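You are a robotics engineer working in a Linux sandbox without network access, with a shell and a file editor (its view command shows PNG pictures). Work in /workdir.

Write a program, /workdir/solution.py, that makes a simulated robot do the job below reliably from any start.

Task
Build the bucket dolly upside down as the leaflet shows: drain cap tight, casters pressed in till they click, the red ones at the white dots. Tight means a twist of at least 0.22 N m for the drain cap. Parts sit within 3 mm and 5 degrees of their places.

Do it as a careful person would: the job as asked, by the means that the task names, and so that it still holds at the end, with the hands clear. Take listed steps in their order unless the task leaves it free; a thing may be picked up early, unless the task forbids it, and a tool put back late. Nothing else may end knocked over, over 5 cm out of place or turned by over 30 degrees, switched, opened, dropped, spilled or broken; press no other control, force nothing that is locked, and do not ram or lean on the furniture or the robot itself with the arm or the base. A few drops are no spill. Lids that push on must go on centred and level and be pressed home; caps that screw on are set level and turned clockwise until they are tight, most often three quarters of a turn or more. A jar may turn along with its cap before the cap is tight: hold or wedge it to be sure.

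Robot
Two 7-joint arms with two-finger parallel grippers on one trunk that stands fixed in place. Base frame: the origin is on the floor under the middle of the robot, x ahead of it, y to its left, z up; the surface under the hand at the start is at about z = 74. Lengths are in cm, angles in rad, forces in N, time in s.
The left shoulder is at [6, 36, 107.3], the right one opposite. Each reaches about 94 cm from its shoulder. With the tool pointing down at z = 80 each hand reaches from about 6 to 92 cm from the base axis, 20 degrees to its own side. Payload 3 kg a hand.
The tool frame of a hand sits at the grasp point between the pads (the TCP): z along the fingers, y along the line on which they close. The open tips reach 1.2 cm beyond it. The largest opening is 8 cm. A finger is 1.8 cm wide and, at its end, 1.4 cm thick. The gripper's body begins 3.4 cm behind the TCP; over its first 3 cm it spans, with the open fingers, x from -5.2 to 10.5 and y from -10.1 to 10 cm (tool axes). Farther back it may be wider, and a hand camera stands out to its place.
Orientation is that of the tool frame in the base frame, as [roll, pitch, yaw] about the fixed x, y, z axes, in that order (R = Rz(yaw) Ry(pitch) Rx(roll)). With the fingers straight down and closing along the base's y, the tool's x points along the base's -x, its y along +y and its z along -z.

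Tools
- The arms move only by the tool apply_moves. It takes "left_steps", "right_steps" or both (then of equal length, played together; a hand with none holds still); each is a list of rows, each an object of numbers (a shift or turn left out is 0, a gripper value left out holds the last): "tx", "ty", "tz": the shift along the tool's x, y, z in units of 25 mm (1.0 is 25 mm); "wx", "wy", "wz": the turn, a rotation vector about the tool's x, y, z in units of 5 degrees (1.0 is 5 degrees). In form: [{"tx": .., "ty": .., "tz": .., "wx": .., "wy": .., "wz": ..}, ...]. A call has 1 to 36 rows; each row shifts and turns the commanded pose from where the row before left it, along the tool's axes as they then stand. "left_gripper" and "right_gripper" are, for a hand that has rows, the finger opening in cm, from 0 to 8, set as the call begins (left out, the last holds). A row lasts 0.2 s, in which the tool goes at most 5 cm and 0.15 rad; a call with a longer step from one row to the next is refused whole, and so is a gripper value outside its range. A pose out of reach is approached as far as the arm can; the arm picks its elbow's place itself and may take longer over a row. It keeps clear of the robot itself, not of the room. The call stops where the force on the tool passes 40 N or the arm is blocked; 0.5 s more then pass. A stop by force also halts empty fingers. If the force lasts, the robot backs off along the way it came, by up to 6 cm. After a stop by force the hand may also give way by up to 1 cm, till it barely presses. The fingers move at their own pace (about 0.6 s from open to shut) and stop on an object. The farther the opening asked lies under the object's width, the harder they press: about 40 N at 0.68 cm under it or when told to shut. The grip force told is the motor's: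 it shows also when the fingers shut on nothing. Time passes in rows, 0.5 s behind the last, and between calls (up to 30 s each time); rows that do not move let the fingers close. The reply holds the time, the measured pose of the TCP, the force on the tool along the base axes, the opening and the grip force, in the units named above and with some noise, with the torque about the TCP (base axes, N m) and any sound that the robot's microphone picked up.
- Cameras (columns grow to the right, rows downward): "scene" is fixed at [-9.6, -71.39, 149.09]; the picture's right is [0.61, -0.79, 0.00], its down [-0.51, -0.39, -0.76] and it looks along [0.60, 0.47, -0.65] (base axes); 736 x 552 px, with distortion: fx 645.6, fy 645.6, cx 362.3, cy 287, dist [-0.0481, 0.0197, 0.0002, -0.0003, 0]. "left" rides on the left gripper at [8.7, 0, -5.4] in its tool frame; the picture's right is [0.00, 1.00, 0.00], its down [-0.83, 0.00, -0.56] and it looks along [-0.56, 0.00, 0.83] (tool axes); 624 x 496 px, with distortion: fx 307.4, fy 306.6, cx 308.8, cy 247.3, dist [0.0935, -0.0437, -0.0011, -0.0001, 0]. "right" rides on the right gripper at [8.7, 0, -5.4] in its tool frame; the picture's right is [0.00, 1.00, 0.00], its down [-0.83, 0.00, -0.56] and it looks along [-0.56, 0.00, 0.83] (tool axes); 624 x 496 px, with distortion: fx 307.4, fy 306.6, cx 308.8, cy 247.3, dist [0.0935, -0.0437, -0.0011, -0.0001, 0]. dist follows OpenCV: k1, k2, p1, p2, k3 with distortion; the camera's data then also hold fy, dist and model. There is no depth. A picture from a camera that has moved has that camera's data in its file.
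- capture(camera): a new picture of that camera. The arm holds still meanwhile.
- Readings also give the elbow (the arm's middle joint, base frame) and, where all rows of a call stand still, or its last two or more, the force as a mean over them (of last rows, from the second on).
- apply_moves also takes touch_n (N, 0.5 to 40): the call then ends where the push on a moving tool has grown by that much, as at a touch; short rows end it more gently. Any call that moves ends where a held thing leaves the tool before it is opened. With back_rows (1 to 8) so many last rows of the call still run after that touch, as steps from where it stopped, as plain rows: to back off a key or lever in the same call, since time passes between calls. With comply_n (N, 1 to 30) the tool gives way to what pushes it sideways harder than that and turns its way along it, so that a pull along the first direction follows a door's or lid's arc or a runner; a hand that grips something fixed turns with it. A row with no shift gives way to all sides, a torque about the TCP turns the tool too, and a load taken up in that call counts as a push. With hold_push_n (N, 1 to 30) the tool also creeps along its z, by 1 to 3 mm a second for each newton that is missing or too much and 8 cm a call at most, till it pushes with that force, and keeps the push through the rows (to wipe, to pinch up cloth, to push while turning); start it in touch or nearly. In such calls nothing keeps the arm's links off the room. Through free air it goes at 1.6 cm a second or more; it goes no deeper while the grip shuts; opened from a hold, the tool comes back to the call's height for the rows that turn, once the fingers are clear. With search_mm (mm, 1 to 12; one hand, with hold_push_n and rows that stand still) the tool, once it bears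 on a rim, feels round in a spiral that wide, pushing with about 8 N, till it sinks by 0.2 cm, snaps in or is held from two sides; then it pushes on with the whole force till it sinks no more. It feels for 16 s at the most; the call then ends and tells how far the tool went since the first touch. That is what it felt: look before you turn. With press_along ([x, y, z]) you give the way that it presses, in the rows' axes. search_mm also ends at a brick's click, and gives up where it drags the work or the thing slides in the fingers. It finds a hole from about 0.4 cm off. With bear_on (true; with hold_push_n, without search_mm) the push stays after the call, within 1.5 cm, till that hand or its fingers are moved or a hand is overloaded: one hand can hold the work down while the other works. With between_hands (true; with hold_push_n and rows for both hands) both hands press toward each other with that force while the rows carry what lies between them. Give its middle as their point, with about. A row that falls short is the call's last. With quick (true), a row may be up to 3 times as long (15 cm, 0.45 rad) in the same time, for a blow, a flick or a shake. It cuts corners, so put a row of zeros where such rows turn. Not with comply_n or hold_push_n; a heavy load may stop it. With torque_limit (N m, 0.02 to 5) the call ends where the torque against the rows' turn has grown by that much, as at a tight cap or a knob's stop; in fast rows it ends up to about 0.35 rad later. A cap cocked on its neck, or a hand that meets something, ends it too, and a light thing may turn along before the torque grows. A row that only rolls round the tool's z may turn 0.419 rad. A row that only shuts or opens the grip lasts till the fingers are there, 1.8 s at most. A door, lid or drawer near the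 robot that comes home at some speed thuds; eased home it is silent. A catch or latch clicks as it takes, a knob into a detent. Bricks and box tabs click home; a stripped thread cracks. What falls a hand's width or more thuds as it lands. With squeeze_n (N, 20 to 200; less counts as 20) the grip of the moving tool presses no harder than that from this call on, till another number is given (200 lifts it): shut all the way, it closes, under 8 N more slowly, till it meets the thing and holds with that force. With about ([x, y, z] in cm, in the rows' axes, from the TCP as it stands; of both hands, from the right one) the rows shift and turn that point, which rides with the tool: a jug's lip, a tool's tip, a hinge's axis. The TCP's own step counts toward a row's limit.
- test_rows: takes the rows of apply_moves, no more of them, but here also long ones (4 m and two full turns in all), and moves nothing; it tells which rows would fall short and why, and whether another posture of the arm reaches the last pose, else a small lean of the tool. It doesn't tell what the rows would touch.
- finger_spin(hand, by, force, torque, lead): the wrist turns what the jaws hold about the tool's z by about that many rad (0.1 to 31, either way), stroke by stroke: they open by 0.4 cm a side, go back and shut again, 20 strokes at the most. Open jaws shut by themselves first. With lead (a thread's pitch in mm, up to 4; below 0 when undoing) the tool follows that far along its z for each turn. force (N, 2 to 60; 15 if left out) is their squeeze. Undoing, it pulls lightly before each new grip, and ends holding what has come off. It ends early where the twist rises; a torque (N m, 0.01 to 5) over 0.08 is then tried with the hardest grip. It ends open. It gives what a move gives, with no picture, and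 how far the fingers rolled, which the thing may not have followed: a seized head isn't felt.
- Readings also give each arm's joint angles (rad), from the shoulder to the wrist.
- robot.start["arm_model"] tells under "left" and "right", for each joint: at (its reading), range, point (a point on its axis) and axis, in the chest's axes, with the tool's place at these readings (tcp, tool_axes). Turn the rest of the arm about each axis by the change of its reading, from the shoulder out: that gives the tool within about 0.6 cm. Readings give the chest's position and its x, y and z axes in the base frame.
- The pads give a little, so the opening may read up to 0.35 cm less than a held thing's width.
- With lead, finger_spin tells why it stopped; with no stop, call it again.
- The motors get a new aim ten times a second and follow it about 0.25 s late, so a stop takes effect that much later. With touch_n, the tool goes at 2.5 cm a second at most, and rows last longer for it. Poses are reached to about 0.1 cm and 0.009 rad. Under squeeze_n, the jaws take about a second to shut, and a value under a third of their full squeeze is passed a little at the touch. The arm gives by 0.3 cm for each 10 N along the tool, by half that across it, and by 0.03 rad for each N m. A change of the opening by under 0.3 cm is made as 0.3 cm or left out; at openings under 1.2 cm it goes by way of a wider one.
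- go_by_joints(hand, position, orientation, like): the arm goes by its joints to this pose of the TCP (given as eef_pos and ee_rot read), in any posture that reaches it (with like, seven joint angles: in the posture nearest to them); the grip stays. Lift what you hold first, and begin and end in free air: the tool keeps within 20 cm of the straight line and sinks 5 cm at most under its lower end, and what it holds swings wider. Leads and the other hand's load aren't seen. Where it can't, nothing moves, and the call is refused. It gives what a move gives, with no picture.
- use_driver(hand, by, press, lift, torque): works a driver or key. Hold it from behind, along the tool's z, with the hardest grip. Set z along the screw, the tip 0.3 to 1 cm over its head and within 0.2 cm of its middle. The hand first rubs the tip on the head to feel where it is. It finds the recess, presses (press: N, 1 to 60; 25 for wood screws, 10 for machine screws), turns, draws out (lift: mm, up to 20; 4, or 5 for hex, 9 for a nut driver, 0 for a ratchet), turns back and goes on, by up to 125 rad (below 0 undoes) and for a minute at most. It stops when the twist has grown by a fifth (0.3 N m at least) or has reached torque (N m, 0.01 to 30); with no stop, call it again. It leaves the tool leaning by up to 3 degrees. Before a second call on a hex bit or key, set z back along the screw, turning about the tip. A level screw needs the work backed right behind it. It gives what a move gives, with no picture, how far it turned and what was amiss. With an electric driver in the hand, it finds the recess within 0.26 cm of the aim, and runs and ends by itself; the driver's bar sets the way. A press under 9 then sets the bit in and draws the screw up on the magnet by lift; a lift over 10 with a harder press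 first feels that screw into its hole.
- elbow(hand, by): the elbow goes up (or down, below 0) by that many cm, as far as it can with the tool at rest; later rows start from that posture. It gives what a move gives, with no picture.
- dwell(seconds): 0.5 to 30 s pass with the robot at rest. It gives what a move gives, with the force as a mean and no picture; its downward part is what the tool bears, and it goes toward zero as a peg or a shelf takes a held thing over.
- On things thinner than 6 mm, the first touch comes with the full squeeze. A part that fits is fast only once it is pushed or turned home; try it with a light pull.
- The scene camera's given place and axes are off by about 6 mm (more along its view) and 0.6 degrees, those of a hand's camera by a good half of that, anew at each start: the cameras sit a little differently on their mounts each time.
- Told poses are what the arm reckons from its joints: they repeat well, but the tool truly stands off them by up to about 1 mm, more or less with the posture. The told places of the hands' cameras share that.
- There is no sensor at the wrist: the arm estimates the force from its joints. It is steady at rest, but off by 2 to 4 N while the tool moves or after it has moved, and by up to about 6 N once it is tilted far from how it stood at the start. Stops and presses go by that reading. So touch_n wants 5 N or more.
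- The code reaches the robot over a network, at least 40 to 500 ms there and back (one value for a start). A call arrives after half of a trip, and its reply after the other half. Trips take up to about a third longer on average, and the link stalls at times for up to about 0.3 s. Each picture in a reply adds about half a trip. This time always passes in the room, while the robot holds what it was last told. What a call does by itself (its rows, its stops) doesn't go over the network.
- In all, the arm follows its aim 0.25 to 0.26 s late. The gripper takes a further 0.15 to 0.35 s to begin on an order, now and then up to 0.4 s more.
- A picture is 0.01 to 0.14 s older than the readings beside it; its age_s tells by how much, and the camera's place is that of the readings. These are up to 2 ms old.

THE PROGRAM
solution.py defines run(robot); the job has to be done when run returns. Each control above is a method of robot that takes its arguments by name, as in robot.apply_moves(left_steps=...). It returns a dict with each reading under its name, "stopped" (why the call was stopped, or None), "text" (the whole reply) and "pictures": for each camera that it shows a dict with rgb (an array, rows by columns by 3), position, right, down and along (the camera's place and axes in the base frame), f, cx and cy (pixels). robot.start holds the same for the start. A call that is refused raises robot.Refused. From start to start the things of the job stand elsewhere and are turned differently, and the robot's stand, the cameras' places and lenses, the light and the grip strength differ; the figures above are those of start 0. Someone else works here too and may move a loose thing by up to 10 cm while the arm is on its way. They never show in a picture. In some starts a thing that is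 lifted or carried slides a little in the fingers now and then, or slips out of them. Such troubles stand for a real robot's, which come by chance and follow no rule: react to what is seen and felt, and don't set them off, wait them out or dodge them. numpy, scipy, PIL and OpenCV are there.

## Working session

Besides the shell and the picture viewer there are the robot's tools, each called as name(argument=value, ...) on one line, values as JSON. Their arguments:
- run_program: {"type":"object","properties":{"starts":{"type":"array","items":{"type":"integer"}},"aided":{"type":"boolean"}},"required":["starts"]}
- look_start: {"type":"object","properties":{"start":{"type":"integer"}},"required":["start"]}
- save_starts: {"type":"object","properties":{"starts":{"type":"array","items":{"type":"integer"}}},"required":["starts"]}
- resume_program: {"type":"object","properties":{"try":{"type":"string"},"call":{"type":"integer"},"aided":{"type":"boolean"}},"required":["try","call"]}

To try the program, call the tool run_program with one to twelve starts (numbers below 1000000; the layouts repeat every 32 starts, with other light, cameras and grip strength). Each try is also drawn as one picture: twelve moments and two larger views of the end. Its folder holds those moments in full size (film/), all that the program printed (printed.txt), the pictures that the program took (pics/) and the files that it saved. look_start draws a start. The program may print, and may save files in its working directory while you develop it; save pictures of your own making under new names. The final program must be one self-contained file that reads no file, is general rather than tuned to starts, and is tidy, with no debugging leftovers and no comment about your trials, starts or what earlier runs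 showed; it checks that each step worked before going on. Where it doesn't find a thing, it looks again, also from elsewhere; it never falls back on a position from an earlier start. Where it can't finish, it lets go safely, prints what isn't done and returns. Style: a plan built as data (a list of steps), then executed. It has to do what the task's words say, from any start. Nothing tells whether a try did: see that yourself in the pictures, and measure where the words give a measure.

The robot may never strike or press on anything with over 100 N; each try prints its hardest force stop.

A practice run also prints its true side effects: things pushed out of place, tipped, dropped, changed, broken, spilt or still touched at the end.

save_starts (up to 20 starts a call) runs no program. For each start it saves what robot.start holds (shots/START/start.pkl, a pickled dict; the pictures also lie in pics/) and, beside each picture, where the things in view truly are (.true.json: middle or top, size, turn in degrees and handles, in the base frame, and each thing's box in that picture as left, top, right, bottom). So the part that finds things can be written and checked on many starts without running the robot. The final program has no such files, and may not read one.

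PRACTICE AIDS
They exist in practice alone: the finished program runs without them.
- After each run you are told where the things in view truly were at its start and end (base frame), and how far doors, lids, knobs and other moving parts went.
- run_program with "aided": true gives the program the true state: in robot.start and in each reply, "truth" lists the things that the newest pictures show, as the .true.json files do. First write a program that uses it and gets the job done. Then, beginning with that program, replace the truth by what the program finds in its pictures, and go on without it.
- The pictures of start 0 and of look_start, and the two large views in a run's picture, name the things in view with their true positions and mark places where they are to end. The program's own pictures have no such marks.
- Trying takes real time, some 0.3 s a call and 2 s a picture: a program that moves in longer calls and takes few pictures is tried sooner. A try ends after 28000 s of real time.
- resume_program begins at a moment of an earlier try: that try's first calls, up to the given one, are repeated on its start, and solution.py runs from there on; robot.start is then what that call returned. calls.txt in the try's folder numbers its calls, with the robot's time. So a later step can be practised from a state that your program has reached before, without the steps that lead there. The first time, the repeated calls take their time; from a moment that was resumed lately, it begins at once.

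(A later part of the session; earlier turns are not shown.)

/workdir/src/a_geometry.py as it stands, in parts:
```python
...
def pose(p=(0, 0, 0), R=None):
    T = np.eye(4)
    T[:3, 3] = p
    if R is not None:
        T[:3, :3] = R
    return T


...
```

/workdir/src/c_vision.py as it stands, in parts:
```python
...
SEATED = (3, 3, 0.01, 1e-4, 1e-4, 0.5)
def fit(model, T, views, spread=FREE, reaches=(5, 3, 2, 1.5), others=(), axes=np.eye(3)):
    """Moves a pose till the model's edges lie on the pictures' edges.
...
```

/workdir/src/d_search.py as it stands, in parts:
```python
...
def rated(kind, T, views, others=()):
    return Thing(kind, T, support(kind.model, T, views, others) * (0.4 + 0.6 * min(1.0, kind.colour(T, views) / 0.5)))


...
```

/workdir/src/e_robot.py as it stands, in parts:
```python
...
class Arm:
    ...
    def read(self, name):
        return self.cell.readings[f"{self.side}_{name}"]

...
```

```bash
cd /workdir && cat src/e_robot.py src/f_planning.py
```

```text
# ------------------------------------------------------------------ the arms

class Arm:
    """One arm with its gripper and camera."""

    def __init__(self, cell, side):
        self.cell, self.side = cell, side
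        self.sign = 1 if side == "left" else -1
        self.shoulder = np.array([6, 36 * self.sign, 107.3])
        self.correction = pose()  # of the camera's mount
        self.neutral = None
        self.failures = []  # tool poses at which something went wrong, with the cost of trying them again

    def read(self, name):
        return self.cell.readings[f"{self.side}_{name}"]

    @property
    def tool(self):
        return pose(self.read("eef_pos"), Rotation.from_euler("xyz", self.read("ee_rot")).as_matrix())

    @property
    def opening(self):
        return float(self.read("gripper_width"))

    @property
    def force(self):
        return np.array(self.read("ft_force"), float)

    def posture(self, T):
        """With the elbow up: the shoulder's distance from the wrist, the wrist's bend and the tool's roll."""
        along, reach = T[..., :3, 2], T[..., :3, 3] - self.shoulder
        forearm = unit(reach * (1, 1, 0))
        for _ in range(4):
            out = unit(forearm - np.sum(forearm * along, -1, keepdims=True) * along)
            wrist = reach - 20.7 * along - 8.8 * out
            stretch = np.linalg.norm(wrist, axis=-1)
            corner = np.arccos(np.clip((stretch ** 2 + 39.27 ** 2 - 32.66 ** 2) / (2 * stretch * 39.27), -1, 1))
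            slope = (np.arcsin(wrist[..., 2] / stretch) - corner - 0.211)[..., None]
            forearm = unit(wrist * (1, 1, 0)) * np.cos(slope) + np.sin(slope) * Z
        bend = np.arccos(np.sum(forearm * along, -1)) * np.sign(np.sum(out * unit(reach * (1, 1, 0)), -1) + 2 * out[..., 2] + 0.5)
        roll = self.sign * np.arctan2(-np.sum(out * T[..., :3, 1], -1), -np.sum(out * T[..., :3, 0], -1))
        return stretch, bend, np.where(roll > 2.356, roll - 2 * np.pi, roll)

    def strain(self, tools):
        """A cost for each tool pose that grows toward the ends of the arm's reach."""
        stretch, bend, roll = self.posture(tools)
        slack = np.min([(71.7 - stretch) / 3, (stretch - 23.5) / 4, (bend - 0.25) / 0.3, (2.9 - bend) / 0.3,
                        (roll + 3.5) / 0.4, (1.93 - roll) / 0.4], 0)
        return np.where(slack > 0, 3 * (1 - slack).clip(0) ** 3 + 0.002 * stretch + 0.01 * np.abs(roll), np.inf)

    def sweep(self, start, goal):
        """Poses on a straight way from one to another, rolling the way round that the wrist allows."""
        leans = [turn_vector(aligning(-Z, T[:3, 2])) for T in (start, goal)]
        yaws = [turn_vector(turn(-lean) @ T[:3, :3] @ DOWN)[2] for lean, T in zip(leans, (start, goal))]
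        rolled = self.sign * (self.posture(goal)[2] - self.posture(start)[2])
        spin = yaws[1] - yaws[0]
        spin -= 2 * np.pi * np.round((spin - rolled) / (2 * np.pi))
        shift = goal[:3, 3] - start[:3, 3]
        count = int(max(1, np.ceil(np.linalg.norm(shift) / 4.5), np.ceil((abs(spin) + np.linalg.norm(leans[1] - leans[0])) / 0.135)))
        return [pose(start[:3, 3] + f * shift, turn(leans[0] + f * (leans[1] - leans[0])) @ turn((yaws[0] + f * spin) * Z) @ DOWN)
                for f in np.arange(1, count + 1) / count]

    def rows(self, path, step):
        """The rows that lead in straight lines through the poses of a path."""
        rows, here = [], self.tool
        for goal in path:
            shift, spin = goal[:3, 3] - here[:3, 3], turn_vector(here[:3, :3].T @ goal[:3, :3])
            count = int(max(1, np.ceil(np.linalg.norm(shift) / step), np.ceil(np.linalg.norm(spin) / min(0.14, 0.1 * step))))
            for i in range(count):
                local = (here[:3, :3] @ turn(spin * i / count)).T @ shift / count
                values = np.r_[local / 2.5, np.degrees(spin / count) / 5]
                rows.append(dict(zip(("tx", "ty", "tz", "wx", "wy", "wz"), map(float, values))))
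            here = goal
        return rows

    def play(self, rows, opening=None, **options):
        """Plays rows; tells why they were stopped, if they were."""
        if opening is not None:
            options[f"{self.side}_gripper"] = float(np.clip(opening, 0, 8))
        for i in range(0, len(rows), 36):
            if self.cell.call("apply_moves", **{f"{self.side}_steps": rows[i:i + 36]}, **options)["stopped"]:
                break
        return self.cell.readings["stopped"]

    def move(self, *path, step=4.5, **options):
        return self.play(self.rows(path, step), **options)

    def miss(self, goal):
        return float(np.linalg.norm(self.tool[:3, 3] - goal[:3, 3]))

    def settle(self, goal, within=0.04):
        """Creeps up on a pose close by."""
        for _ in range(5):
            if np.linalg.norm((self.tool - goal)[:2, 3]) < within and self.miss(goal) < 3 * within:
                break
            self.move(goal, step=1.0)

    def grip(self, opening, squeeze=200):
        self.play([{}], opening, squeeze_n=squeeze)

    def look(self):
        picture = self.cell.robot.capture(camera=self.side)["pictures"][self.side]
        view = View(picture, self.side, self.tool, self.opening, self.correction, self.cell.table, self.neutral)
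        self.neutral = view.neutral
        return view


# ------------------------------------------------------------------ room to move

def thinned(points, step):
    return points[np.unique(np.round(points / step), axis=0, return_index=True)[1]]


def jaw_points(points):
    """Points of the shut fingers, each with the share of the opening by which it moves along y."""
    side = np.sign(points[:, 1])
    return np.c_[points - 0.5 * side[:, None] * Y, 0.5 * side]


FINGER_SKIN = finger_model(1.0).surface(0.45)
TIPS = jaw_points(thinned(FINGER_SKIN[FINGER_SKIN[:, 2] > -0.5], 0.3))
LINKS = jaw_points(thinned(FINGER_SKIN[FINGER_SKIN[:, 2] <= -0.5], 0.6))
HAND_SKIN = HAND.surface(1.1)
HAND_SKIN = HAND_SKIN[HAND.distance(HAND_SKIN) > -0.05]
BODY = np.vstack([HAND_SKIN[HAND_SKIN[:, 2] > -5], thinned(HAND_SKIN[HAND_SKIN[:, 2] <= -5], 2.0)])
WALL, SIDES = 104, (-74, 68)  # the hands keep before the wall, and high outside of the work's span of y


class Relief:
    """The heights of the table and of the things on it, as seen from above."""

    CELL, CORNER, SHAPE = 0.2, np.array([0, -110]), (640, 1100)
    MARGINS = (0.2, 0.45, 0.9, 1.6)

    def __init__(self, things, table):
        heights = np.full(self.SHAPE, table, np.float32)
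        points = np.vstack([apply(thing.T, thing.kind.skin) for thing in things])
        points = points[np.argsort(points[:, 2])]
        i, j = np.round((points[:, :2] - self.CORNER) / self.CELL).astype(int).clip(0, np.array(self.SHAPE) - 1).T
        heights[i, j] = np.maximum(points[:, 2], table)
        x, y = (self.CORNER[k] + self.CELL * np.arange(self.SHAPE[k]) for k in (0, 1))
        heights[:, (y < SIDES[0]) | (y > SIDES[1])] = table + 8
        heights[x > WALL] = table + 100
        sizes = [2 * round(margin / self.CELL) + 1 for margin in self.MARGINS]
        self.grown = np.stack([cv2.dilate(heights, cv2.getStructuringElement(cv2.MORPH_ELLIPSE, (n, n))) for n in sizes], -1)

    def lifts(self, poses, points, openings=0.0):
        """For each pose and each margin, how far it has to rise for the points to clear everything."""
        spread = poses[:, :3, 1:2] * np.broadcast_to(openings, len(poses))[:, None, None]
        maps = np.concatenate([poses[:, :3, :3], spread, poses[:, :3, 3:]], 2)
        maps[:, :2, 4] -= self.CORNER
        maps[:, :2] /= self.CELL
        points = np.c_[points, np.zeros((len(points), 4 - points.shape[1])), np.ones(len(points))].T.astype(np.float32)
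        found = [np.zeros((0, len(self.MARGINS)))]
        for i in range(0, len(poses), 500):
            x, y, z = (maps[i:i + 500, k].astype(np.float32) @ points for k in range(3))
            heights = cv2.remap(self.grown, y, x, cv2.INTER_NEAREST, borderMode=cv2.BORDER_REPLICATE)
            found.append(np.stack([(heights[..., k] - z).max(1) for k in range(len(self.MARGINS))], 1))
        return np.vstack(found)

    def lift(self, T, points, margin, opening=0.0):
        return float(self.lifts(T[None], points, opening)[0, self.MARGINS.index(margin)])


def raised(poses, by):
    poses = np.array(poses)
    poses[..., 2, 3] += by
    return poses


# ------------------------------------------------------------------ grasps

GRASP = np.dtype([("tool", float, (4, 4)),  # in the thing's frame
                  ("width", float), ("wide", float),  # the opening on the thing, and on the way to it
                  ("cost", float),
                  ("exact", bool),  # holds the thing well enough to fit it
                  ("straight", bool)])  # from above, so that it may be pressed or screwed on
FLIP = pose(R=turn(np.pi * Z))


def grasp_rows(tool, width, cost, exact, straight, plays=(0.65, 0.35)):
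    """One grasp with the hand either way round, with ample and with scant play."""
    return [(tool @ flip, width, width + 2 * play, cost + 1.2 * (play < plays[0]), exact, straight)
            for flip in (pose(), FLIP) for play in plays if width + 2 * play < 8]


def pinch(skin, point, closing, lean, depth):
    """The tool's pose and opening for a grasp near a point of a rigid thing; None if it would not hold."""
    along = turn(closing * lean) @ unit(closing[2] * closing - Z if abs(closing[2]) < 0.99 else X)
    tool = pose(point - depth * along, np.stack([np.cross(closing, along), closing, along], 1))
    x, y, z = apply(inverse(tool), skin).T
    off = np.maximum(np.abs(x) - 0.9, np.abs(z - PAD) - 0.87)  # how far outside the pads' outline
    firm, touched, passed = y[off < -0.25], y[off < 0], y[(np.abs(x) < 1.05) & (z < 1.3)]
    if len(firm) < 8 or z[np.abs(x) < 2.6].min() < -2.9:
        return None
    low, high = touched.min(), touched.max()
    if max(high - firm.max(), firm.min() - low) > 0.13 or max(passed.max() - high, low - passed.min()) > 0.16:
        return None
    contacts = [np.c_[x, z][(off < 0) & (np.abs(y - side) < 0.08)] for side in (low, high)]
    if np.any((contacts[0].min(0) - contacts[1].max(0) > 0.2 * (high - low)) | (contacts[1].min(0) - contacts[0].max(0) > 0.2 * (high - low))):
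        return None
    return tool @ pose((low + high) / 2 * Y), high - low


def pinches(model, points, closings, leans, depths, cost, exact=True):
    skin, rows = thinned(model.surface(0.12), 0.12), []
    for point, closing, lean, depth in itertools.product(points, closings, leans, depths):
        found = pinch(skin, np.array(point, float), unit(closing), lean, depth)
        if found:
            rows += grasp_rows(*found, cost + 0.6 * abs(depth - depths[0]), exact, cost == 0 and abs(lean) < 0.01)
    return rows


def peg_grasps(model, head, foot):
    leans = np.arange(-15, 17) * np.pi / 16
    return (pinches(model, [head * Z], [Y], leans[leans >= 0], (0.68, 0.9), 0)
            + pinches(model, [foot * Z], [Y], leans[leans > 1], (0.5,), 1.0))


def ring_grasps(outer, inner, height, gap):
    """Soft rings are taken by their wall, with the fingertips a gap over their foot."""
    rows = []
    pad = np.stack(np.meshgrid(np.linspace(-0.9, 0.9, 19), [0], np.linspace(-0.6, 1.15, 19)), -1).reshape(-1, 3)
    for lean in np.arange(-4, 5) * 0.2:
        R = turn(lean * Y) @ DOWN
        points = pad @ R.T
        rise = gap - points[:, 2].min()
        within = points[points[:, 2] + rise < height, 0]
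        bore = np.sqrt(inner ** 2 - (np.ptp(within) / 2) ** 2)
        rows += grasp_rows(pose((-(within.min() + within.max()) / 2, (outer + bore) / 2, rise), R), outer - bore,
                           0, abs(lean) < 0.3, lean == 0)
    return rows


def caster_grasps(model):
    """Across the axle or the wheel to fit it; anywhere else to get it out of a tight place."""
    leans = np.arange(-11, 13) * np.pi / 12
    spine = [WHEEL, WHEEL + 1.3 * X, WHEEL - 1.3 * X, (0.8, 0, 5.2), (0.5, 0, 3.8), (0, 0, 2.75), (0, 0, 1.2)]
    across = [turn(slant * Y) @ turn(tilt * Z) @ X for slant in np.arange(12) * np.pi / 12 for tilt in (0, -0.2, 0.2)]
    flat = leans[np.abs(np.abs(leans) - np.pi / 2) < 0.8]
    return (pinches(model, [WHEEL], [Y], leans, (0.2,), 0) + pinches(model, [WHEEL], [X], leans, (0.45,), 0.5)
            + pinches(model, spine, [Y], leans, (0.45, 1.5, 2.3), 1.5, False)
            + pinches(model, spine[:1] + spine[3:], across, flat, (0.45, 1.2), 1.5, False))


@cache
def grasps_of(kind):
    makers = {K_STRAINER: lambda: peg_grasps(STRAINER, 2.0, 0.5), K_SLEEVE: lambda: peg_grasps(SLEEVE, 2.62, 0.9),
              K_CAP: lambda: peg_grasps(CAP, 1.92, 0.9),
              K_GASKET: lambda: ring_grasps(2.2, 1.66, 0.8, 0.3), K_BUMPER: lambda: ring_grasps(2.7, 1.8, 1.6, 0.75),
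              K_RED: lambda: caster_grasps(RED_CASTER), K_GREY: lambda: caster_grasps(GREY_CASTER)}
    return np.array(makers[kind](), GRASP).view(np.recarray)


# ------------------------------------------------------------------ choosing a move

HOVER = 9.0  # the hand comes in this far over a grasp
HANDLING = 5.0  # the cost of setting a thing down on the way
TURNS = np.array([pose(R=R) for R in spins(24)])
# How far over its seat a thing may be let go.
FALLS = {K_STRAINER: 0.9, K_SLEEVE: 1.1, K_CAP: 0.1, K_GASKET: 3.5, K_BUMPER: 2.5, K_RED: 1.0, K_GREY: 1.0}


@dataclass
class Berth:
    """A place for a thing: its pose in the frame of the base or a rack, or else on the table."""
    local: np.ndarray
    host: Thing = None

    @property
    def T(self):
        return self.local if self.host is None else self.host.T @ self.local


@dataclass
class Move:
    """One hand takes a thing with a grasp and sets it down in a berth."""
    cost: float
    arm: Arm
    thing: Thing
    grasp: np.ndarray  # the tool in the thing's frame
    width: float
    wide: float
    straight: bool
    berth: Berth
    goal: np.ndarray  # the tool in the berth's frame


def stance_costs(arm, tools, narrow, wide, relief, fall=0.0):
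    """The drawbacks of tool poses by reach and room; the fingertips may have to stop up to a fall short."""
    costs = np.full(len(tools), np.inf)
    lean = np.arccos(np.clip(-tools[:, 2, 2], -1, 1))
    ok = np.flatnonzero((lean < 1.0) & (np.abs(tools[:, 2, 1]) < 0.7))
    cost = 1.5 * lean[ok] + 2.5 * lean[ok] ** 2 + 6 * tools[ok, 2, 1] ** 2 + arm.strain(tools[ok]) + arm.strain(raised(tools[ok], HOVER))
    ok, cost = ok[cost < np.inf], cost[cost < np.inf]
    tips = np.maximum(relief.lifts(tools[ok], TIPS, wide[ok]), relief.lifts(tools[ok], TIPS, narrow[ok]))
    short = tips[:, 0].clip(0) if fall else np.zeros(len(ok))
    cost += np.where(tips[:, 0] > fall, np.inf, 0.5 * short) if fall else np.where(tips > -0.1, (np.inf, 2, 0.6, 0.15), 0).sum(1)
    for points, gap, charges in ((LINKS, 0.2, (np.inf, 1.5, 0.4, 0.1)), (BODY, 0.3, (np.inf, 4, 1.5, 0.5))):
        ok, cost, short = (values[cost < np.inf] for values in (ok, cost, short))
        cost += np.where(relief.lifts(raised(tools[ok], short), points, wide[ok]) > -gap, charges, 0).sum(1)
    costs[ok] = cost
    for failed, charge in arm.failures:
        costs[(np.linalg.norm(tools[:, :3, 3] - failed[:3, 3], axis=1) < 2.5)
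              & (np.linalg.norm(tools[:, :3, :3] - failed[:3, :3], axis=(1, 2)) < 0.5)] += charge
    return costs


class Planner:
    """Chooses the next move for one thing: straight to its seat, or by way of rests on the table or a rack."""

    SLANTS = np.array([0 * X, 0.2 * Y, -0.2 * Y, 0.4 * Y, -0.4 * Y, 0.25 * X, -0.25 * X])  # to let a thing tip into a rest

    def __init__(self, cell, thing, foreseen=()):
        self.cell, self.thing, self.kind = cell, thing, thing.kind
        self.others = [other for other in cell.things if other is not thing]
        self.relief = Relief(self.others + list(foreseen), cell.table)
        self.turns = TURNS[:1] if self.kind in CASTERS else TURNS  # those that make no difference to the thing
        self.grasps = grasps_of(self.kind)
        take, tools = self.options(thing.T, self.turns)
        take += self.grasps.cost + (np.inf if self.is_covered() else 0)
        kept = self.grasps.exact | (take.min(0) < np.sort(take.min(0))[:60][-1])
        self.grasps, self.take, self.take_tools = self.grasps[kept], take[:, kept], tools[:, kept]

    def is_covered(self):
        """Whether another loose thing lies on this one."""
        return any(other.middle[2] > self.thing.middle[2] + 0.8 and other.T[2, 2] < 0.95
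                   and other.distance(self.thing.points).min() < 0.3
                   for other in self.others if other in self.cell.loose)

    def options(self, T, turns, fall=0.0, charges=0.0, slants=SLANTS[:1]):
        """For each arm and grasp: the least cost of holding the thing at T, and the tool in the thing's frame."""
        g = self.grasps
        local = np.concatenate([turns[:, None] @ g.tool @ pose(R=turn(slant)) for slant in slants])
        charges = np.concatenate([np.broadcast_to(charges + 8 * np.linalg.norm(slant), len(turns)) for slant in slants])
        tools, narrow, wide = (T @ local).reshape(-1, 4, 4), np.tile(g.width, len(local)), np.tile(g.wide, len(local))
        costs = np.array([stance_costs(arm, tools, narrow, wide, self.relief, fall).reshape(len(local), -1)
                          for arm in self.cell.arms]) + charges[:, None]
        return costs.min(1), local[costs.argmin(1), np.arange(len(g))]

    def seat_options(self, seat, straight):
        """A caster should end in the yaw of its seat; one that is set in otherwise has to be taken once more."""
        again = 0.5 * HANDLING * (self.kind in CASTERS)
        turns = TURNS[:1] if straight and again else TURNS
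        costs, tools = self.options(seat.T, turns, FALLS[self.kind], again * (np.arange(len(turns)) > 0))
        return costs + np.select([self.grasps.straight, self.grasps.exact & (not straight)], [0, again], np.inf), tools

    def rests(self, apart):
        """Free places where the thing may be set down on the way, in attitudes in which it stays."""
        model, up, found = self.kind.model, self.thing.T[2, :3], []
        if self.kind in CASTERS:
            lying = attitudes([max(CASTER_UPS, key=up.dot)], 12)
        else:
            lying = np.concatenate([UPRIGHT, attitudes([X + 0.12 * Z], 8)]) if up[2] < 0.7 and self.kind not in RINGS else UPRIGHT
        for spot in self.cell.free_spots(self.relief, self.thing.middle, apart):
            found += [Berth(pose(spot - R @ model.middle * (1, 1, 0) - (model.points @ R[2]).min() * Z, R)) for R in lying]
        for rack in self.others if self.kind in CASTERS else ():
            berths = (Berth(pose(hole, R), rack) for hole in HOLES.get((rack.kind, self.kind), ()) for R in spins(12))
            found += [berth for berth in berths if np.linalg.norm(berth.T[:2, 3] - self.thing.middle[:2]) > apart
                      and self.relief.lift(berth.T, model.points[model.points[:, 2] > STEM + 0.2], 0.9) < 0]
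        return found

    def best(self, onward, berths, goals):
        i = np.unravel_index((self.take + onward).argmin(), onward.shape)
        grasp = self.grasps[i[1]]
        return Move(self.take[i] + onward[i], self.cell.arms[i[0]], self.thing, self.take_tools[i], grasp.width, grasp.wide,
                    grasp.straight, berths[i], goals[i])

    def direct(self, seat, straight=False):
        onward, goals = self.seat_options(seat, straight or self.kind is K_CAP)
        return self.best(onward, np.full(onward.shape, seat), goals)

    def roundabout(self, seat, aside=0.0):
        """The first of up to four moves to the seat; with aside, it ends in a rest at least so far away."""
        onward, goals = self.seat_options(seat, self.kind is K_CAP)
        berths, rests = np.full(onward.shape, seat), self.rests(aside)
        if not rests or self.take.min() == np.inf:
            return self.best(onward + (np.inf if aside else 0), berths, goals)
        takes = puts = [self.options(rest.T, self.turns) for rest in rests]
        if max(rest.T[2, :3] @ self.thing.T[2, :3] for rest in rests) < 0.99 or self.thing.T[2, 2] < 0.7 and self.kind not in CASTERS:
            puts = [self.options(raised(rest.T, 0.3), self.turns, slants=self.SLANTS) if rest.host is None else both
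                    for rest, both in zip(rests, takes)]
        rough = np.where(self.grasps.exact, 0, np.inf)
        take = np.array([costs for costs, _ in takes]) + self.grasps.cost + rough
        put = np.array([costs + (0 if rest.host is None else 1.5 + rough) for (costs, _), rest in zip(puts, rests)])
        for _ in range(3):
            via = put + (take + onward).min((1, 2))[:, None, None] + HANDLING
            better = via.min(0) < (np.inf if aside else onward)
            for i in map(tuple, np.argwhere(better)):
                r = via.argmin(0)[i]
                berths[i], goals[i] = rests[r], puts[r][1][i]
            onward = np.minimum(onward, via.min(0))
        return self.best(via.min(0) if aside else onward, berths, goals)
```

```bash
cd /workdir && cat dev.py tmp/find.py tmp/f.py tmp/plan.py tmp/why.py mkexp.sh tmp/expbase.py
```

```text
import sys,pickle,glob,json,time
SRC=sorted(glob.glob('/workdir/src/*.py'))
for _f in SRC: exec(compile(open(_f).read(),_f,'exec'))
np.set_printoptions(precision=2,suppress=True,linewidth=160)
def grid(ims,cols):
    ims=list(ims)
    while len(ims)%cols: ims.append(np.zeros_like(ims[0]))
    return np.vstack([np.hstack(ims[i:i+cols]) for i in range(0,len(ims),cols)])
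def rd_pose(r,h): return pose(r[h+'_eef_pos'],Rotation.from_euler('xyz',r[h+'_ee_rot']).as_matrix())
def mkview(s,corr=None):
    h=s['hand']; return View(s['pic'],h,rd_pose(s['read'],h),s['read'][h+'_gripper_width'],np.eye(4) if corr is None else corr[h],74.0)
def draw(view,items,centre=None,half=80,s=2,masked=False):
    im=view.rgb[:,:,::-1].astype(np.uint8).copy()
    if masked: im[view.clear==0]=im[view.clear==0]//2+np.array([100,0,0],np.uint8)
    if centre is None:
        M=np.array([[-s,0,s*(im.shape[1]-1)],[0,-s,s*(im.shape[0]-1)]],float);size=(int(im.shape[1]*s),int(im.shape[0]*s))
    else:
        u,v=view.pixels(centre);M=np.array([[-s,0,s*(u+half)],[0,-s,s*(v+half)]]);size=(int(2*half*s),)*2
    im=cv2.warpAffine(im,M,size,flags=cv2.INTER_CUBIC)
    for k,(m,T) in enumerate(items):
        p,_,w=m.outline(apply(inverse(T),view.eye))
        for q in view.pixels(apply(T,p))@M[:,:2].T+M[:,2]:
            if np.abs(q).max()<1e4: cv2.circle(im,tuple(np.round(q*8).astype(int)),6,(255,0,255),-1,cv2.LINE_AA,3)
    return im
def fitdims(make,dims,free,obs,reach=2,iters=3,lam=2.0):
    """obs: list of (T,view). Gauss-Newton on dims through nearest model point displacement."""
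    from scipy.spatial import cKDTree
    for it in range(iters):
        m=make(**dims); rows=[];o=[];w=[]
        alt=[make(**{**dims,k:dims[k]+0.004}) for k in free]
        for T,v in obs:
            P,off,sl,W=edge_offsets(m,T,v,reach)
            if not len(P): continue
            cols=[]
            for a in alt:
                Q=apply(T,a.outline(apply(inverse(T),v.eye))[0]); d,i=cKDTree(Q).query(P)
                cols.append(np.where(d<0.012,np.sum((Q[i]-P)*sl,1)/0.004,0))
            rows.append(np.array(cols).T);o.append(off);w.append(W)
        rows,o,w=map(np.concatenate,(rows,o,w))
        st=solve_edges(rows,o,w,reach,np.full(len(free),lam),np.zeros(len(free)))
        for k,s in zip(free,st): dims[k]=round(float(dims[k]+s),3)
    return dims,np.sqrt(np.sum(w*robust(o,2)*o**2)/np.sum(w*robust(o,2)))
def topview(v,x0,x1,y0,y1,z,s,ticks=5):
    Xg,Yg=np.meshgrid(np.arange(x1,x0,-1/s),np.arange(y1,y0,-1/s),indexing='ij')
    im=sample(v.rgb,v.pixels(np.stack([Xg,Yg,0*Xg+z],-1)))[:,:,::-1].astype(np.uint8).copy()
    for x in range(int(np.ceil(x0/ticks))*ticks,int(x1),ticks): k=int((x1-x)*s);cv2.line(im,(0,k),(8,k),(0,0,255));cv2.putText(im,str(x),(10,k+4),0,.35,(0,0,255))
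    for y in range(int(np.ceil(y0/ticks))*ticks,int(y1),ticks): k=int((y1-y)*s);cv2.line(im,(k,0),(k,8),(0,0,255));cv2.putText(im,str(y),(k-8,20),0,.35,(0,0,255))
    return im
MODELS={'rubber bumper':BUMPER,'caster sleeve':SLEEVE,'drain strainer':STRAINER,'drain gasket':GASKET,'drain cap':CAP,'plain caster':GREY_CASTER,'braked caster':RED_CASTER}
def alltruth(S):
    D={}
    for s in S:
        for t in s.get('truth') or []: D[(t['name'],tuple(t['centre']))]=t
    return list(D.values())
import sys; sys.path.insert(0,'.')
from dev import *
NAMES={'bumper':'rubber bumper','sleeve':'caster sleeve','strainer':'drain strainer','gasket':'drain gasket','drain cap':'drain cap','grey caster':'plain caster','red caster':'braked caster'}
for i in map(int,sys.argv[1:]):
    S=pickle.load(open(f'runs/005_start{i}/shots.pkl','rb'));V=[mkview(s) for s in S];TT=alltruth(S)
    known=[];t0=time.time()
    b=search(K_BASE,colour_spots(K_BASE,V,[77.5],[],1)[0],V,[74],K_BASE.usual)
    T=max((b.T@pose(R=R) for R in spins(5)),key=lambda T:support(BASE,T,V));T[2,3]=74
    for h in('left','right'): T2,C=calibrate(BASE,T,[v for v in V if v.hand==h],np.eye(4))
    known=[Thing(K_BASE,T2)]
    for kind in FLOORS[1:]:
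        c=[search(kind,s,V,[74],kind.usual,[k.solid for k in known]) for s in colour_spots(kind,V,[74+kind.anchor[2]],known,1 if kind is K_CASTER_RACK else 3)]
        b=max(c,key=lambda t:t.rating);known.append(b)
        if abs(turn_vector(b.T[:3,:3])[2])>1.57: b.T=b.T@pose(R=turn(np.pi*Z))
    t1=time.time()
    VV=[v for v in V if abs(v.eye[1])<30]
    b=max((rated(K_LEAFLET,fit(LEAFLET,L,VV,SEATED,(8,5,3,2)),VV) for L in shape_spots(K_LEAFLET,VV,K_LEAFLET.usual,lambda p:74+0*p[:,0],5,((T[0,3]+22,T[0,3]+46),(-30,30)),1.3)),key=lambda t:t.rating);known.append(b)
    print(i,T2[:2,3],[((k.T-T2)[:3,3].round(1).tolist(),round(k.rating,2)) for k in known[1:]],round(t1-t0),round(time.time()-t1))
    for kind,n in((K_BUMPER,5),(K_GASKET,1),(K_CAP,1),(K_RED,2),(K_SLEEVE,5),(K_STRAINER,1),(K_GREY,3)):
        t0=time.time();F=find_all(kind,V,known,74.,n+1);nx=F[n:];F=F[:n];known+=F
        tr=[t for t in TT if t['name']==NAMES[kind.name]]
        cen=lambda f:apply(f.T,[1.55 if kind is K_RED else 1.25,0,4.45]) if kind in(K_RED,K_GREY) else f.middle
        e=[min([np.linalg.norm(cen(f)-t['centre']) for f in F]+[99]) for t in tr]
        bad=max(e+[0])>.8 or len(F)<n
        if bad or kind in (K_SLEEVE,K_STRAINER,K_GREY): print('  ',kind.name,np.array([f.rating for f in F+nx]),'%.1f'%max(e+[0]),'BAD' if bad else '','%ds'%(time.time()-t0),end=';')
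    print()
    pickle.dump([(k.kind.name,k.T,k.rating) for k in known],open(f'tmp/known{i}.pkl','wb'))
import sys; sys.path.insert(0,'.')
from dev import *
KINDS={k.name:k for k in (K_BASE,K_CASTER_RACK,K_SLEEVE_RACK,K_LEAFLET,K_BUMPER,K_GASKET,K_CAP,K_RED,K_SLEEVE,K_STRAINER,K_GREY)}
def load(i):
    S=pickle.load(open(f'runs/005_start{i}/shots.pkl','rb'));V=[mkview(s) for s in S];TT=alltruth(S)
    K=[Thing(KINDS[n],T,r) for n,T,r in pickle.load(open(f'tmp/known{i}.pkl','rb'))]
    for h in('left','right'): calibrate(BASE,K[0].T,[v for v in V if v.hand==h],np.eye(4))
    return V,TT,K
if __name__=='__main__':
  for i in (1,2,4):
    V,TT,K=load(i)
    known=[k for k in K if k.kind not in(K_SLEEVE,K_STRAINER,K_GREY)]
    sp=np.array(spots(K_SLEEVE,V,74+np.array([2.7,5.7]),known,500))
    for t in TT:
        if 'sleeve' in t['name'] or 'strainer' in t['name']:
            d=np.linalg.norm(sp[:,:2]-t['centre'][:2],axis=1); print(i,t['name'],t['centre'],t['foot_top_z'],d.argmin(),d.min().round(1),sp[d.argmin()][2])
import sys; sys.path.insert(0,'.'); sys.path.insert(0,'tmp')
from f import *
class FakeCell:
    def __init__(s,V,K):
        s.table=74.;s.things=K;s.base=K[0];s.seats={};s.loose=K[4:];s.arms=[Arm(s,'left'),Arm(s,'right')];s.views=V
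    def free_spots(self, relief, away, apart):
        spots = lattice(((42, 85), (-52, 47)), 2.5, self.table).reshape(-1, 3)
        disc = np.vstack([around(24) * r for r in (0, 1.5, 3, 4)])
        spots = spots[(relief.lifts(np.array([pose(s) for s in spots]), disc)[:, 3] < 0.01) & (np.linalg.norm(spots - away, axis=1) > apart)]
        kept = []
        for spot in sorted(spots, key=lambda s: abs(s[1])+0.3*s[0]):
            if len(kept) < 10 and all(np.linalg.norm(spot - o) > 9 for o in kept):
                kept.append(spot)
        return kept
CY=turn(-np.pi/2*Z)
def steps(b):
    S=[(K_STRAINER,pose(3.95*Z)),(K_GASKET,pose(3.45*Z)),(K_CAP,pose(4.25*Z))]
    S+=[(K_BUMPER,pose(s+3.45*Z)) for s in SOCKETS]+[(K_SLEEVE,pose(s+3.95*Z)) for s in SOCKETS]
    S+=[(K_RED,pose(SOCKETS[k]+4.55*Z,CY)) for k in (2,3)]+[(K_GREY,pose(SOCKETS[k]+4.55*Z,CY)) for k in (0,1,4)]
    return [(k,Berth(T,b)) for k,T in S]
lean=lambda T:int(np.degrees(np.arccos(-T[2,2].clip(-1,1))))
for i in map(int,sys.argv[1:]):
    K=[Thing(KINDS[n],T,r) for n,T,r in pickle.load(open(f'tmp/known{i}.pkl','rb'))]
    c=FakeCell(None,K);t0=time.time();print(i,K[0].T[:2,3].round(),end=' ')
    for kind,seat in steps(K[0]):
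        for n in range(4):
            P=[Planner(c,t) for t in K if t.kind is kind and t not in c.seats]
            if not P: print(kind.name,'MISSING',end=' ');break
            m=min((p.direct(seat) for p in P),key=lambda m:m.cost)
            if m.cost>HANDLING+(5 if kind in CASTERS else 0): m=min((p.roundabout(seat) for p in P),key=lambda m:m.cost)
            if m.cost==np.inf: print(kind.name,'NOPLAN',[(p.thing.middle.round().tolist(),round(p.take.min(),1)) for p in P],end=' ');break
            print(f"{kind.name[:2]}{m.arm.side[0].upper()}{m.cost:.1f}"+(f"({lean(m.thing.T@m.grasp)},{lean(m.berth.T@m.goal)})" if lean(m.thing.T@m.grasp)>5 else '')+('' if m.berth is seat else '>H' if m.berth.host else '>T%s'%m.berth.T[:2,3].round().astype(int).tolist()),end=' ')
            m.thing.T=m.berth.T
            if m.berth is seat: c.seats[m.thing]=seat;c.loose.remove(m.thing);break
    print('%ds'%(time.time()-t0))
import sys; sys.path.insert(0,'.'); sys.path.insert(0,'tmp')
from f import *
def why(K,t,arms,n=4):
    rel=Relief([k for k in K if k is not t],74.);g=grasps_of(t.kind)
    turns=TURNS[:1] if t.kind in CASTERS else TURNS
    tools=(t.T@turns[:,None]@g.tool).reshape(-1,4,4);w=np.tile(g.wide,len(turns));nw=np.tile(g.width,len(turns))
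    lean=np.arccos(-tools[:,2,2].clip(-1,1));ok=(lean<1.0)&(abs(tools[:,2,1])<.7);tools,w,nw,lean=tools[ok],w[ok],nw[ok],lean[ok]
    tip=np.maximum(rel.lifts(tools,TIPS,w),rel.lifts(tools,TIPS,nw))[:,0]+.1;li=rel.lifts(tools,LINKS,w)[:,0]+.2;bo=rel.lifts(tools,BODY)[:,1]+.35
    P=[a.posture(tools) for a in arms];st=np.array([a.strain(tools)+a.strain(raised(tools,HOVER)) for a in arms])
    viol=tip.clip(0)+li.clip(0)+bo.clip(0)+(st.min(0)==np.inf)*(0.3+0.3*(np.min([p[0] for p in P],0)-71).clip(0))+0.05*lean
    print(t.kind.name,t.middle.round(1),'up',t.T[2,:3].round(2))
    for i in np.argsort(viol)[:n]:
        a=int(np.argmin([p[0][i] for p in P]))
        print('   lean %d w %.1f/%.1f tcpz %.1f tip %.1f link %.1f body %.1f strain %.1f'%(np.degrees(lean[i]),nw[i],w[i],tools[i,2,3]-74,tip[i],li[i],bo[i],st.min(0)[i]),np.array([x[i] for x in P[a]]))
if __name__=='__main__':
  arms=[Arm(None,'left'),Arm(None,'right')]
  for i,c in ((0,(62,9)),(2,(51,13)),(2,(90,-29)),(5,(94,-36)),(5,(55,8)),(6,(86,-1)),(6,(64,43)),(7,(56,56)),(10,(86,30)),(10,(65,13)),(10,(90,6))):
    K=[Thing(KINDS[n],T,r) for n,T,r in pickle.load(open(f'tmp/known{i}.pkl','rb'))]
    t=min(K[4:],key=lambda k:np.linalg.norm(k.middle[:2]-c));why([k for k in K if k is t or k in K[:4] or k.kind in CASTERS],t,arms,3)
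#!/bin/bash
cd /workdir
cat src/a_*.py src/b_*.py src/c_*.py src/d_*.py src/e_*.py > solution.py
python3 -c "
import pickle
C=pickle.load(open('tmp/C0_0.985.pkl','rb'))
print('CL=',C['left'].tolist());print('CR=',C['right'].tolist())" >> solution.py
cat tmp/expbase.py $1 >> solution.py

import pickle
np.set_printoptions(precision=2,suppress=True,linewidth=200)
class Cell:
    def __init__(s,robot):
        s.robot=robot; s.readings=robot.start; s.table=74.0; s.shots=[]; s.log=open('log.txt','w')
        s.left,s.right=Arm(s,'left'),Arm(s,'right')
        s.left.correction=np.array(CL); s.right.correction=np.array(CR)
    def call(s,name,**k):
        s.readings=getattr(s.robot,name)(**k); return s.readings
    def L(s,a,tag,*more):
        r=s.readings;h=a.side
        txt=' ; '.join(l for l in r['text'].split('\n') if not l.startswith(('left_','right_','chest','time','stops so','left joints','right joints')))
        tilt=np.degrees(turn_vector(a.tool[:3,:3]@DOWN.T))
        print(f"{tag}: p{r[h+'_eef_pos']} r{tilt} F{r[h+'_ft_force']} M{r[h+'_moment']} w{r[h+'_gripper_width']} g{r[h+'_grip_force']}",txt.replace('the commanded pose','cp').replace('the force on the tool','F')[:260],*more,file=s.log,flush=True)
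    def shot(s,a,tag):
        r=s.robot.capture(camera=a.side); pic=r['pictures'][a.side]
        s.shots.append(dict(pic=pic,tag=tag,hand=a.side,read={k:v for k,v in s.readings.items() if k!='pictures'},truth=r.get('truth')))
        pickle.dump(s.shots,open('shots.pkl','wb'))
        return View(pic,a.side,a.tool,a.opening,a.correction,74.0)
    def truth(s,name,near):
        T=[t for t in s.shots[-1]['truth'] or [] if name in t['name']]
        if not T: return None
        t=min(T,key=lambda t:np.linalg.norm(np.array(t['centre'][:2])-near[:2])); return t['centre'],t['yaw'],t['tilt'],t['foot_top_z']
def P(x,y,z,yaw=0,tilt=0): return pose((x,y,z),turn(Z*yaw)@turn(-Y*tilt)@DOWN)
```

View /workdir/start0/pics/000_scene.png

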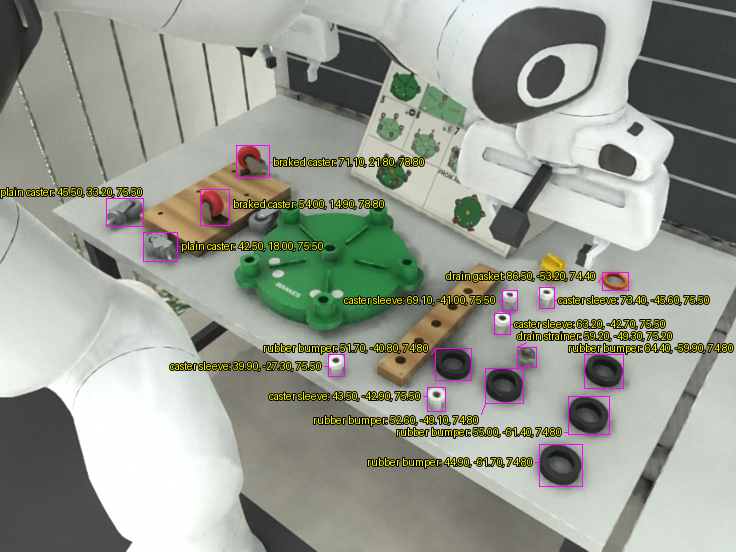

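```bash
cd /workdir && export OMP_NUM_THREADS=1 && sed -i 's/^CASTER_UPS = .*/CASTER_UPS = unit([Y, -Y, X - 0.13 * Z, -X - 0.18 * Z, -X + 0.62 * Z])/' src/d_search.py && (timeout 550 python3 tmp/find.py 0 1 2 3 4 5 > tmp/o1 2>&1 & timeout 550 python3 tmp/find.py 6 7 8 9 10 11 > tmp/o2 2>&1; wait); cat tmp/o1 tmp/o2
```

```text
0 [ 57.94 -10.81] [([0.7, 30.8, 0.1], np.float64(0.71)), ([1.0, -23.5, 0.0], np.float64(0.96)), ([25.5, -2.5, -0.0], np.float64(0.64))] 9 3
   sleeve [0.86 0.84 0.81 0.79 0.79 0.3 ] 0.2  6s;   strainer [0.65 0.35] 0.2  4s;   grey caster [0.61 0.61 0.48] 0.3  9s;
1 [57.91  3.7 ] [([0.9, 30.9, 0.0], np.float64(0.67)), ([6.0, -23.6, 0.1], np.float64(0.64)), ([28.5, 1.8, -0.0], np.float64(0.59))] 4 2
   sleeve [0.91 0.82 0.79 0.78 0.77] 0.4  5s;   strainer [0.55 0.28] 0.4  3s;   grey caster [0.58 0.5  0.28] 0.4  13s;
2 [62.73 -6.14] [([1.3, 30.7, -0.0], np.float64(0.67)), ([1.0, -23.5, 0.1], np.float64(0.92)), ([24.4, 3.9, -0.0], np.float64(0.56))] 4 1
   red caster [0.59 0.37] 2.0 BAD 4s;   sleeve [0.83 0.8  0.8  0.77 0.74] 0.3  5s;   strainer [0.48 0.33] 0.3  4s;   grey caster [0.59 0.56 0.51] 0.4  14s;
3 [53.04 -1.45] [([1.1, 31.0, -0.1], np.float64(0.75)), ([6.0, -22.9, 0.6], np.float64(0.49)), ([22.9, 12.0, -0.0], np.float64(0.43))] 4 1
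   sleeve [0.91 0.6  0.58 0.55 0.53 0.31] 0.6  5s;   strainer [0.53 0.36] 0.6  4s;   grey caster [0.69 0.65 0.55 0.34] 0.5  15s;
4 [53.34 -0.81] [([0.5, 30.7, 0.0], np.float64(0.78)), ([1.0, -23.4, -0.0], np.float64(0.92)), ([27.6, -7.2, -0.0], np.float64(0.55))] 6 2
   sleeve [0.79 0.79 0.78 0.76 0.75] 0.4  5s;   strainer [0.64] 0.3  4s;   grey caster [0.67 0.6  0.51 0.33] 0.2  16s;
5 [ 57.75 -11.07] [([1.6, 30.9, 0.1], np.float64(0.59)), ([1.0, -23.5, 0.0], np.float64(0.95)), ([29.4, 4.6, -0.0], np.float64(0.57))] 5 2
   sleeve [0.8  0.79 0.78 0.76 0.71 0.29] 0.3  5s;   strainer [0.4  0.31] 0.3  4s;   grey caster [0.6  0.54 0.51] 0.5  15s;
6 [62.8  -1.23] [([1.3, 31.5, 0.1], np.float64(0.72)), ([1.0, -23.5, -0.0], np.float64(0.89)), ([27.9, 0.4, -0.0], np.float64(0.71))] 9 2
   sleeve [0.8  0.78 0.75 0.57 0.54] 0.3  5s;   strainer [0.39 0.31] 0.3  4s;   grey caster [0.6  0.5  0.44] 0.5  17s;
7 [62.69  9.01] [([1.2, 31.0, -0.1], np.float64(0.79)), ([1.1, -23.5, 0.1], np.float64(0.94)), ([28.6, -1.3, -0.0], np.float64(0.63))] 4 1
   sleeve [0.95 0.81 0.8  0.71 0.65] 0.3  5s;   strainer [0.6  0.36] 0.3  4s;   grey caster [0.59 0.59 0.56] 0.1  13s;
8 [63.04  4.05] [([0.7, 30.6, -0.0], np.float64(0.87)), ([5.9, -23.7, 0.2], np.float64(0.55)), ([25.0, -3.1, -0.0], np.float64(0.56))] 4 2
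   sleeve [0.81 0.78 0.75 0.57 0.54 0.29] 0.3  5s;   strainer [0.49 0.35] 0.1  4s;   grey caster [0.58 0.53 0.51] 0.4  16s;
9 [57.98 -6.41] [([1.0, 31.7, -0.0], np.float64(0.78)), ([1.0, -23.5, 0.0], np.float64(0.98)), ([27.3, 1.2, -0.0], np.float64(0.69))] 4 2
   sleeve [0.94 0.82 0.81 0.74 0.58] 0.5  6s;   strainer [0.52 0.33] 0.4  4s;   grey caster [0.58 0.53 0.48] 0.3  13s;
10 [67.61 -6.32] [([1.8, 31.0, -0.1], np.float64(0.77)), ([-4.0, -23.1, 0.1], np.float64(0.83)), ([27.9, 8.2, -0.0], np.float64(0.61))] 6 2
   sleeve [0.78 0.76 0.74 0.67 0.52] 0.4  5s;   strainer [0.58] 0.4  4s;   grey caster [0.48 0.46 0.31 0.26] 1.1 BAD 14s;
11 [63.27 -0.95] [([0.6, 30.7, 0.0], np.float64(0.75)), ([1.0, -23.5, 0.1], np.float64(0.89)), ([26.7, 2.5, -0.0], np.float64(0.62))] 5 3
   sleeve [0.77 0.68 0.67 0.55 0.55 0.31] 0.4  5s;   strainer [0.66 0.29] 0.3  5s;   grey caster [0.65 0.59 0.55] 0.3  19s;
```

```bash
cd /workdir && export OMP_NUM_THREADS=1 && python3 - <<'E'
import re
s=open('tmp/find.py').read()
s=s.replace("b=max(c,key=lambda t:t.rating);known.append(b)","b=max(c,key=lambda t:t.rating);b=max((rated(kind,fit(kind.model,b.T@pose(d*X),V,SEATED,(5,3,2),[k.solid for k in known]),V,[k.solid for k in known]) for d in (-10,-5,0,5,10)),key=lambda t:t.rating);known.append(b)")
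open('tmp/find.py','w').write(s)
E
(timeout 550 python3 tmp/find.py 1 3 > tmp/o1 2>&1 & timeout 550 python3 tmp/find.py 8 10 > tmp/o2 2>&1; wait); cat tmp/o1 tmp/o2
(timeout 400 python3 tmp/plan.py 0 1 2 3 4 5 > tmp/o1 2>&1 & timeout 400 python3 tmp/plan.py 6 7 8 9 10 11 > tmp/o2 2>&1; wait); cat tmp/o1 tmp/o2
```

```text
1 [57.91  3.7 ] [([0.9, 30.9, 0.0], np.float64(0.67)), ([1.0, -23.5, 0.1], np.float64(0.91)), ([28.5, 1.8, -0.0], np.float64(0.59))] 11 2
   sleeve [0.91 0.82 0.79 0.78 0.77] 0.4  5s;   strainer [0.55 0.28] 0.4  4s;   grey caster [0.58 0.5  0.28] 0.4  13s;
3 [53.04 -1.45] [([1.1, 31.0, -0.1], np.float64(0.75)), ([1.0, -22.9, 0.6], np.float64(0.7)), ([22.9, 12.0, -0.0], np.float64(0.43))] 5 2
   sleeve [0.91 0.6  0.58 0.55 0.53 0.31] 0.6  4s;   strainer [0.53 0.36] 0.6  3s;   grey caster [0.69 0.65 0.55 0.34] 0.5  11s;
8 [63.04  4.05] [([0.7, 30.6, -0.0], np.float64(0.87)), ([0.9, -23.7, 0.2], np.float64(0.7)), ([25.0, -3.1, -0.0], np.float64(0.56))] 11 2
   sleeve [0.81 0.78 0.75 0.57 0.53 0.29] 0.3  5s;   strainer [0.49 0.35] 0.1  4s;   grey caster [0.58 0.53 0.51] 0.4  15s;
10 [67.61 -6.32] [([1.8, 31.0, -0.1], np.float64(0.77)), ([1.0, -23.1, 0.1], np.float64(0.93)), ([27.9, 8.2, -0.0], np.float64(0.61))] 6 1
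   sleeve [0.78 0.76 0.74 0.73 0.52] 0.4  5s;   strainer [0.58] 0.4  2s;   grey caster [0.48 0.46 0.33 0.26] 1.1 BAD 11s;
0 [ 58. -11.] stR0.9 gaR2.9(11,11) drR0.5 buR1.5 buR1.7 buR2.2(11,11) buR2.1(11,11) buR2.2(11,11) slR0.5 slR0.5 slL0.5 slR1.3(11,11) slR1.5(11,11) reR0.5 reL4.1(13,0) grR19.9(15,15)>T[46, 32] grR11.5(44,44) grR20.0(11,11)>T[46, 34] grR11.5(44,45) grey caster NOPLAN [([62.0, 9.0, 75.0], np.float64(inf))] 23s
1 [58.  4.] stL1.9(11,11) gaR1.9 drR6.8(11,11)>T[72, -42] drR0.5 buR1.5 buL1.5 buR1.5 buR1.9 buR2.2(11,11) slR0.6 slL0.6 slR1.3(11,11) slR1.3(11,11) slR1.6(11,11) reL1.1 reL16.1>T[46, -28] reL9.0(44,45) grL2.6 grL2.8(40,0) grL18.0>T[46, -28] grL11.5(44,45) 9s
2 [63. -6.] stR1.4(11,11) gaR9.5(22,22)>T[42, -20] gaL1.7 drR0.5 buR1.5 buR1.5 buR1.5 buR2.2(11,11) buR2.2(11,11) slR0.6 slL0.6 slR0.6 slL1.0 slR1.3(11,11) reL5.3(17,30) reL22.8(13,19)>T[44, -16] reL13.9(55,45) grL6.6(29,30) grL0.5 grR18.8>T[46, 19] grR11.5(45,44) 11s
3 [53. -1.] stR1.4(11,11) gaR1.8 drR0.5 buR1.5 buR1.5 buR2.2(11,11) buL1.5 buR2.2(11,11) slL0.7 slR0.8 slR1.3(11,11) slR1.4(11,11) slR2.3(11,11) reR0.5 reL16.5>T[46, -33] reL9.0(44,44) grL0.6 grR13.5(45,45) grL18.7(15,14)>T[46, -33] grL11.5(44,44) 7s
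4 [53. -1.] stR1.4(11,11) gaR1.9 drR0.5 buR1.5 buR2.2(11,11) buR2.2(11,11) buL2.3(11,11) buR2.4(11,11) slR0.5 slL0.5 slR0.5 slR1.3(11,11) slR0.5 reR0.6 reL16.2(15,14)>T[46, -33] reL9.0(44,44) grL0.6 grL19.9(15,15)>T[88, 20] grL11.5(45,44) grR20.1(14,15)>T[46, -33] grL11.5(44,44) 11s
5 [ 58. -11.] stR0.9 gaR1.7 drR16.3(45,45)>T[79, 8] drL1.4 buR1.5 buR1.5 buR1.6 buR2.1(11,11) buR1.5 slR0.6 slR0.8 slR1.3 slR1.2(11,11) slR1.3(11,11) reL0.6 reL22.9(15,14)>T[64, 31] reL11.5(44,45) grR0.6 grL0.6 grR11.5(45,44) 6s
6 [63. -1.] stL3.5(22,22) gaR1.7 drR0.5 buR1.5 buR1.8 buR2.2(11,11) buR2.2(11,11) buR2.4(11,11) slR1.4(11,11) slR1.5(11,11) slR1.4(11,11) slR2.1(11,11) slL13.5(33,33) reL0.5 reL16.2>T[45, -16] reL9.2(44,45) grL3.8 grL20.3(9,29)>T[46, 27] grR11.5(44,44) grL17.7>T[45, -16] grL11.5(44,45) 20s
7 [63.  9.] stR2.2(11,11) gaR1.7 drR0.5 buL1.6 buR7.7(11,11)>T[52, -24] buL1.5 buR1.5 buR1.6 buR2.3(11,11) slL0.6 slL0.6 slR0.5 slR1.4(11,11) slR2.7(22,22) reL0.6 reL19.3>T[53, -22] reL12.0(55,45) grL0.6 grL18.5(14,15)>T[45, -16] grL11.5(44,45) grL20.8(14,14)>T[45, -16] grL11.5(44,45) 12s
8 [63.  4.] stR1.6(11,11) gaR1.7 drR0.5 buR2.3(11,11) buR2.3(11,11) buR1.5 buR1.5 buR15.6(34,34)>T[42, -22] buL1.5 slL1.0 slL1.2 slR0.5 slR0.7 slR1.4(11,11) reL15.5(45,45)>H reL0.5 reR19.7>T[45, 17] reR11.5(44,44) grL1.3 grL18.5>T[45, -16] grL11.5(44,45) grL18.7(14,15)>T[45, -16] grL11.5(44,45) 14s
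9 [58. -6.] stR0.5 gaR1.7 drR0.4 buR1.5 buR1.5 buR1.6 buR2.1(11,11) buR2.5(11,11) slR0.6 slL0.5 slR0.6 slR1.3(11,11) slR0.8 reR0.5 reL18.5(13,13)>T[47, -40] reL9.2(45,44) grR2.7(37,0) grL19.1(14,15)>T[45, 41] grR11.8(44,44) grL19.4(15,14)>T[46, -41] grL11.7(45,45) 12s
10 [68. -6.] stR5.4(33,33) gaR4.1(11,11) drR1.7 buR2.3(11,11) buR1.5 buR1.5 buR1.6 buR1.6 slR1.4(11,11) slR1.3 slR0.5 slR0.6 slR4.8(22,22) reL19.7(15,14)>T[43, -10] reL11.5(44,44) reL20.8>T[47, -14] reL11.5(44,44) grR8.0(17,30) grL6.2(49,0) grL25.9(30,29)>T[38, 14] grR11.5(44,45) 9s
11 [63. -1.] stR0.5 gaR1.7 drR11.6(22,22)>T[42, -20] drL0.5 buR1.5 buR1.5 buR2.2(11,11) buR2.2(11,11) buR2.4(11,11) slR1.4(11,11) slL0.6 slR0.7 slR2.2(11,11) slR3.4(22,22) reL0.5 reL21.1(24,24)>T[45, -16] reL9.3(44,45) grL4.2 grL17.4>T[46, -18] grL11.5(44,44) grL18.5(14,15)>T[46, 19] grR11.5(45,44) 8s
```

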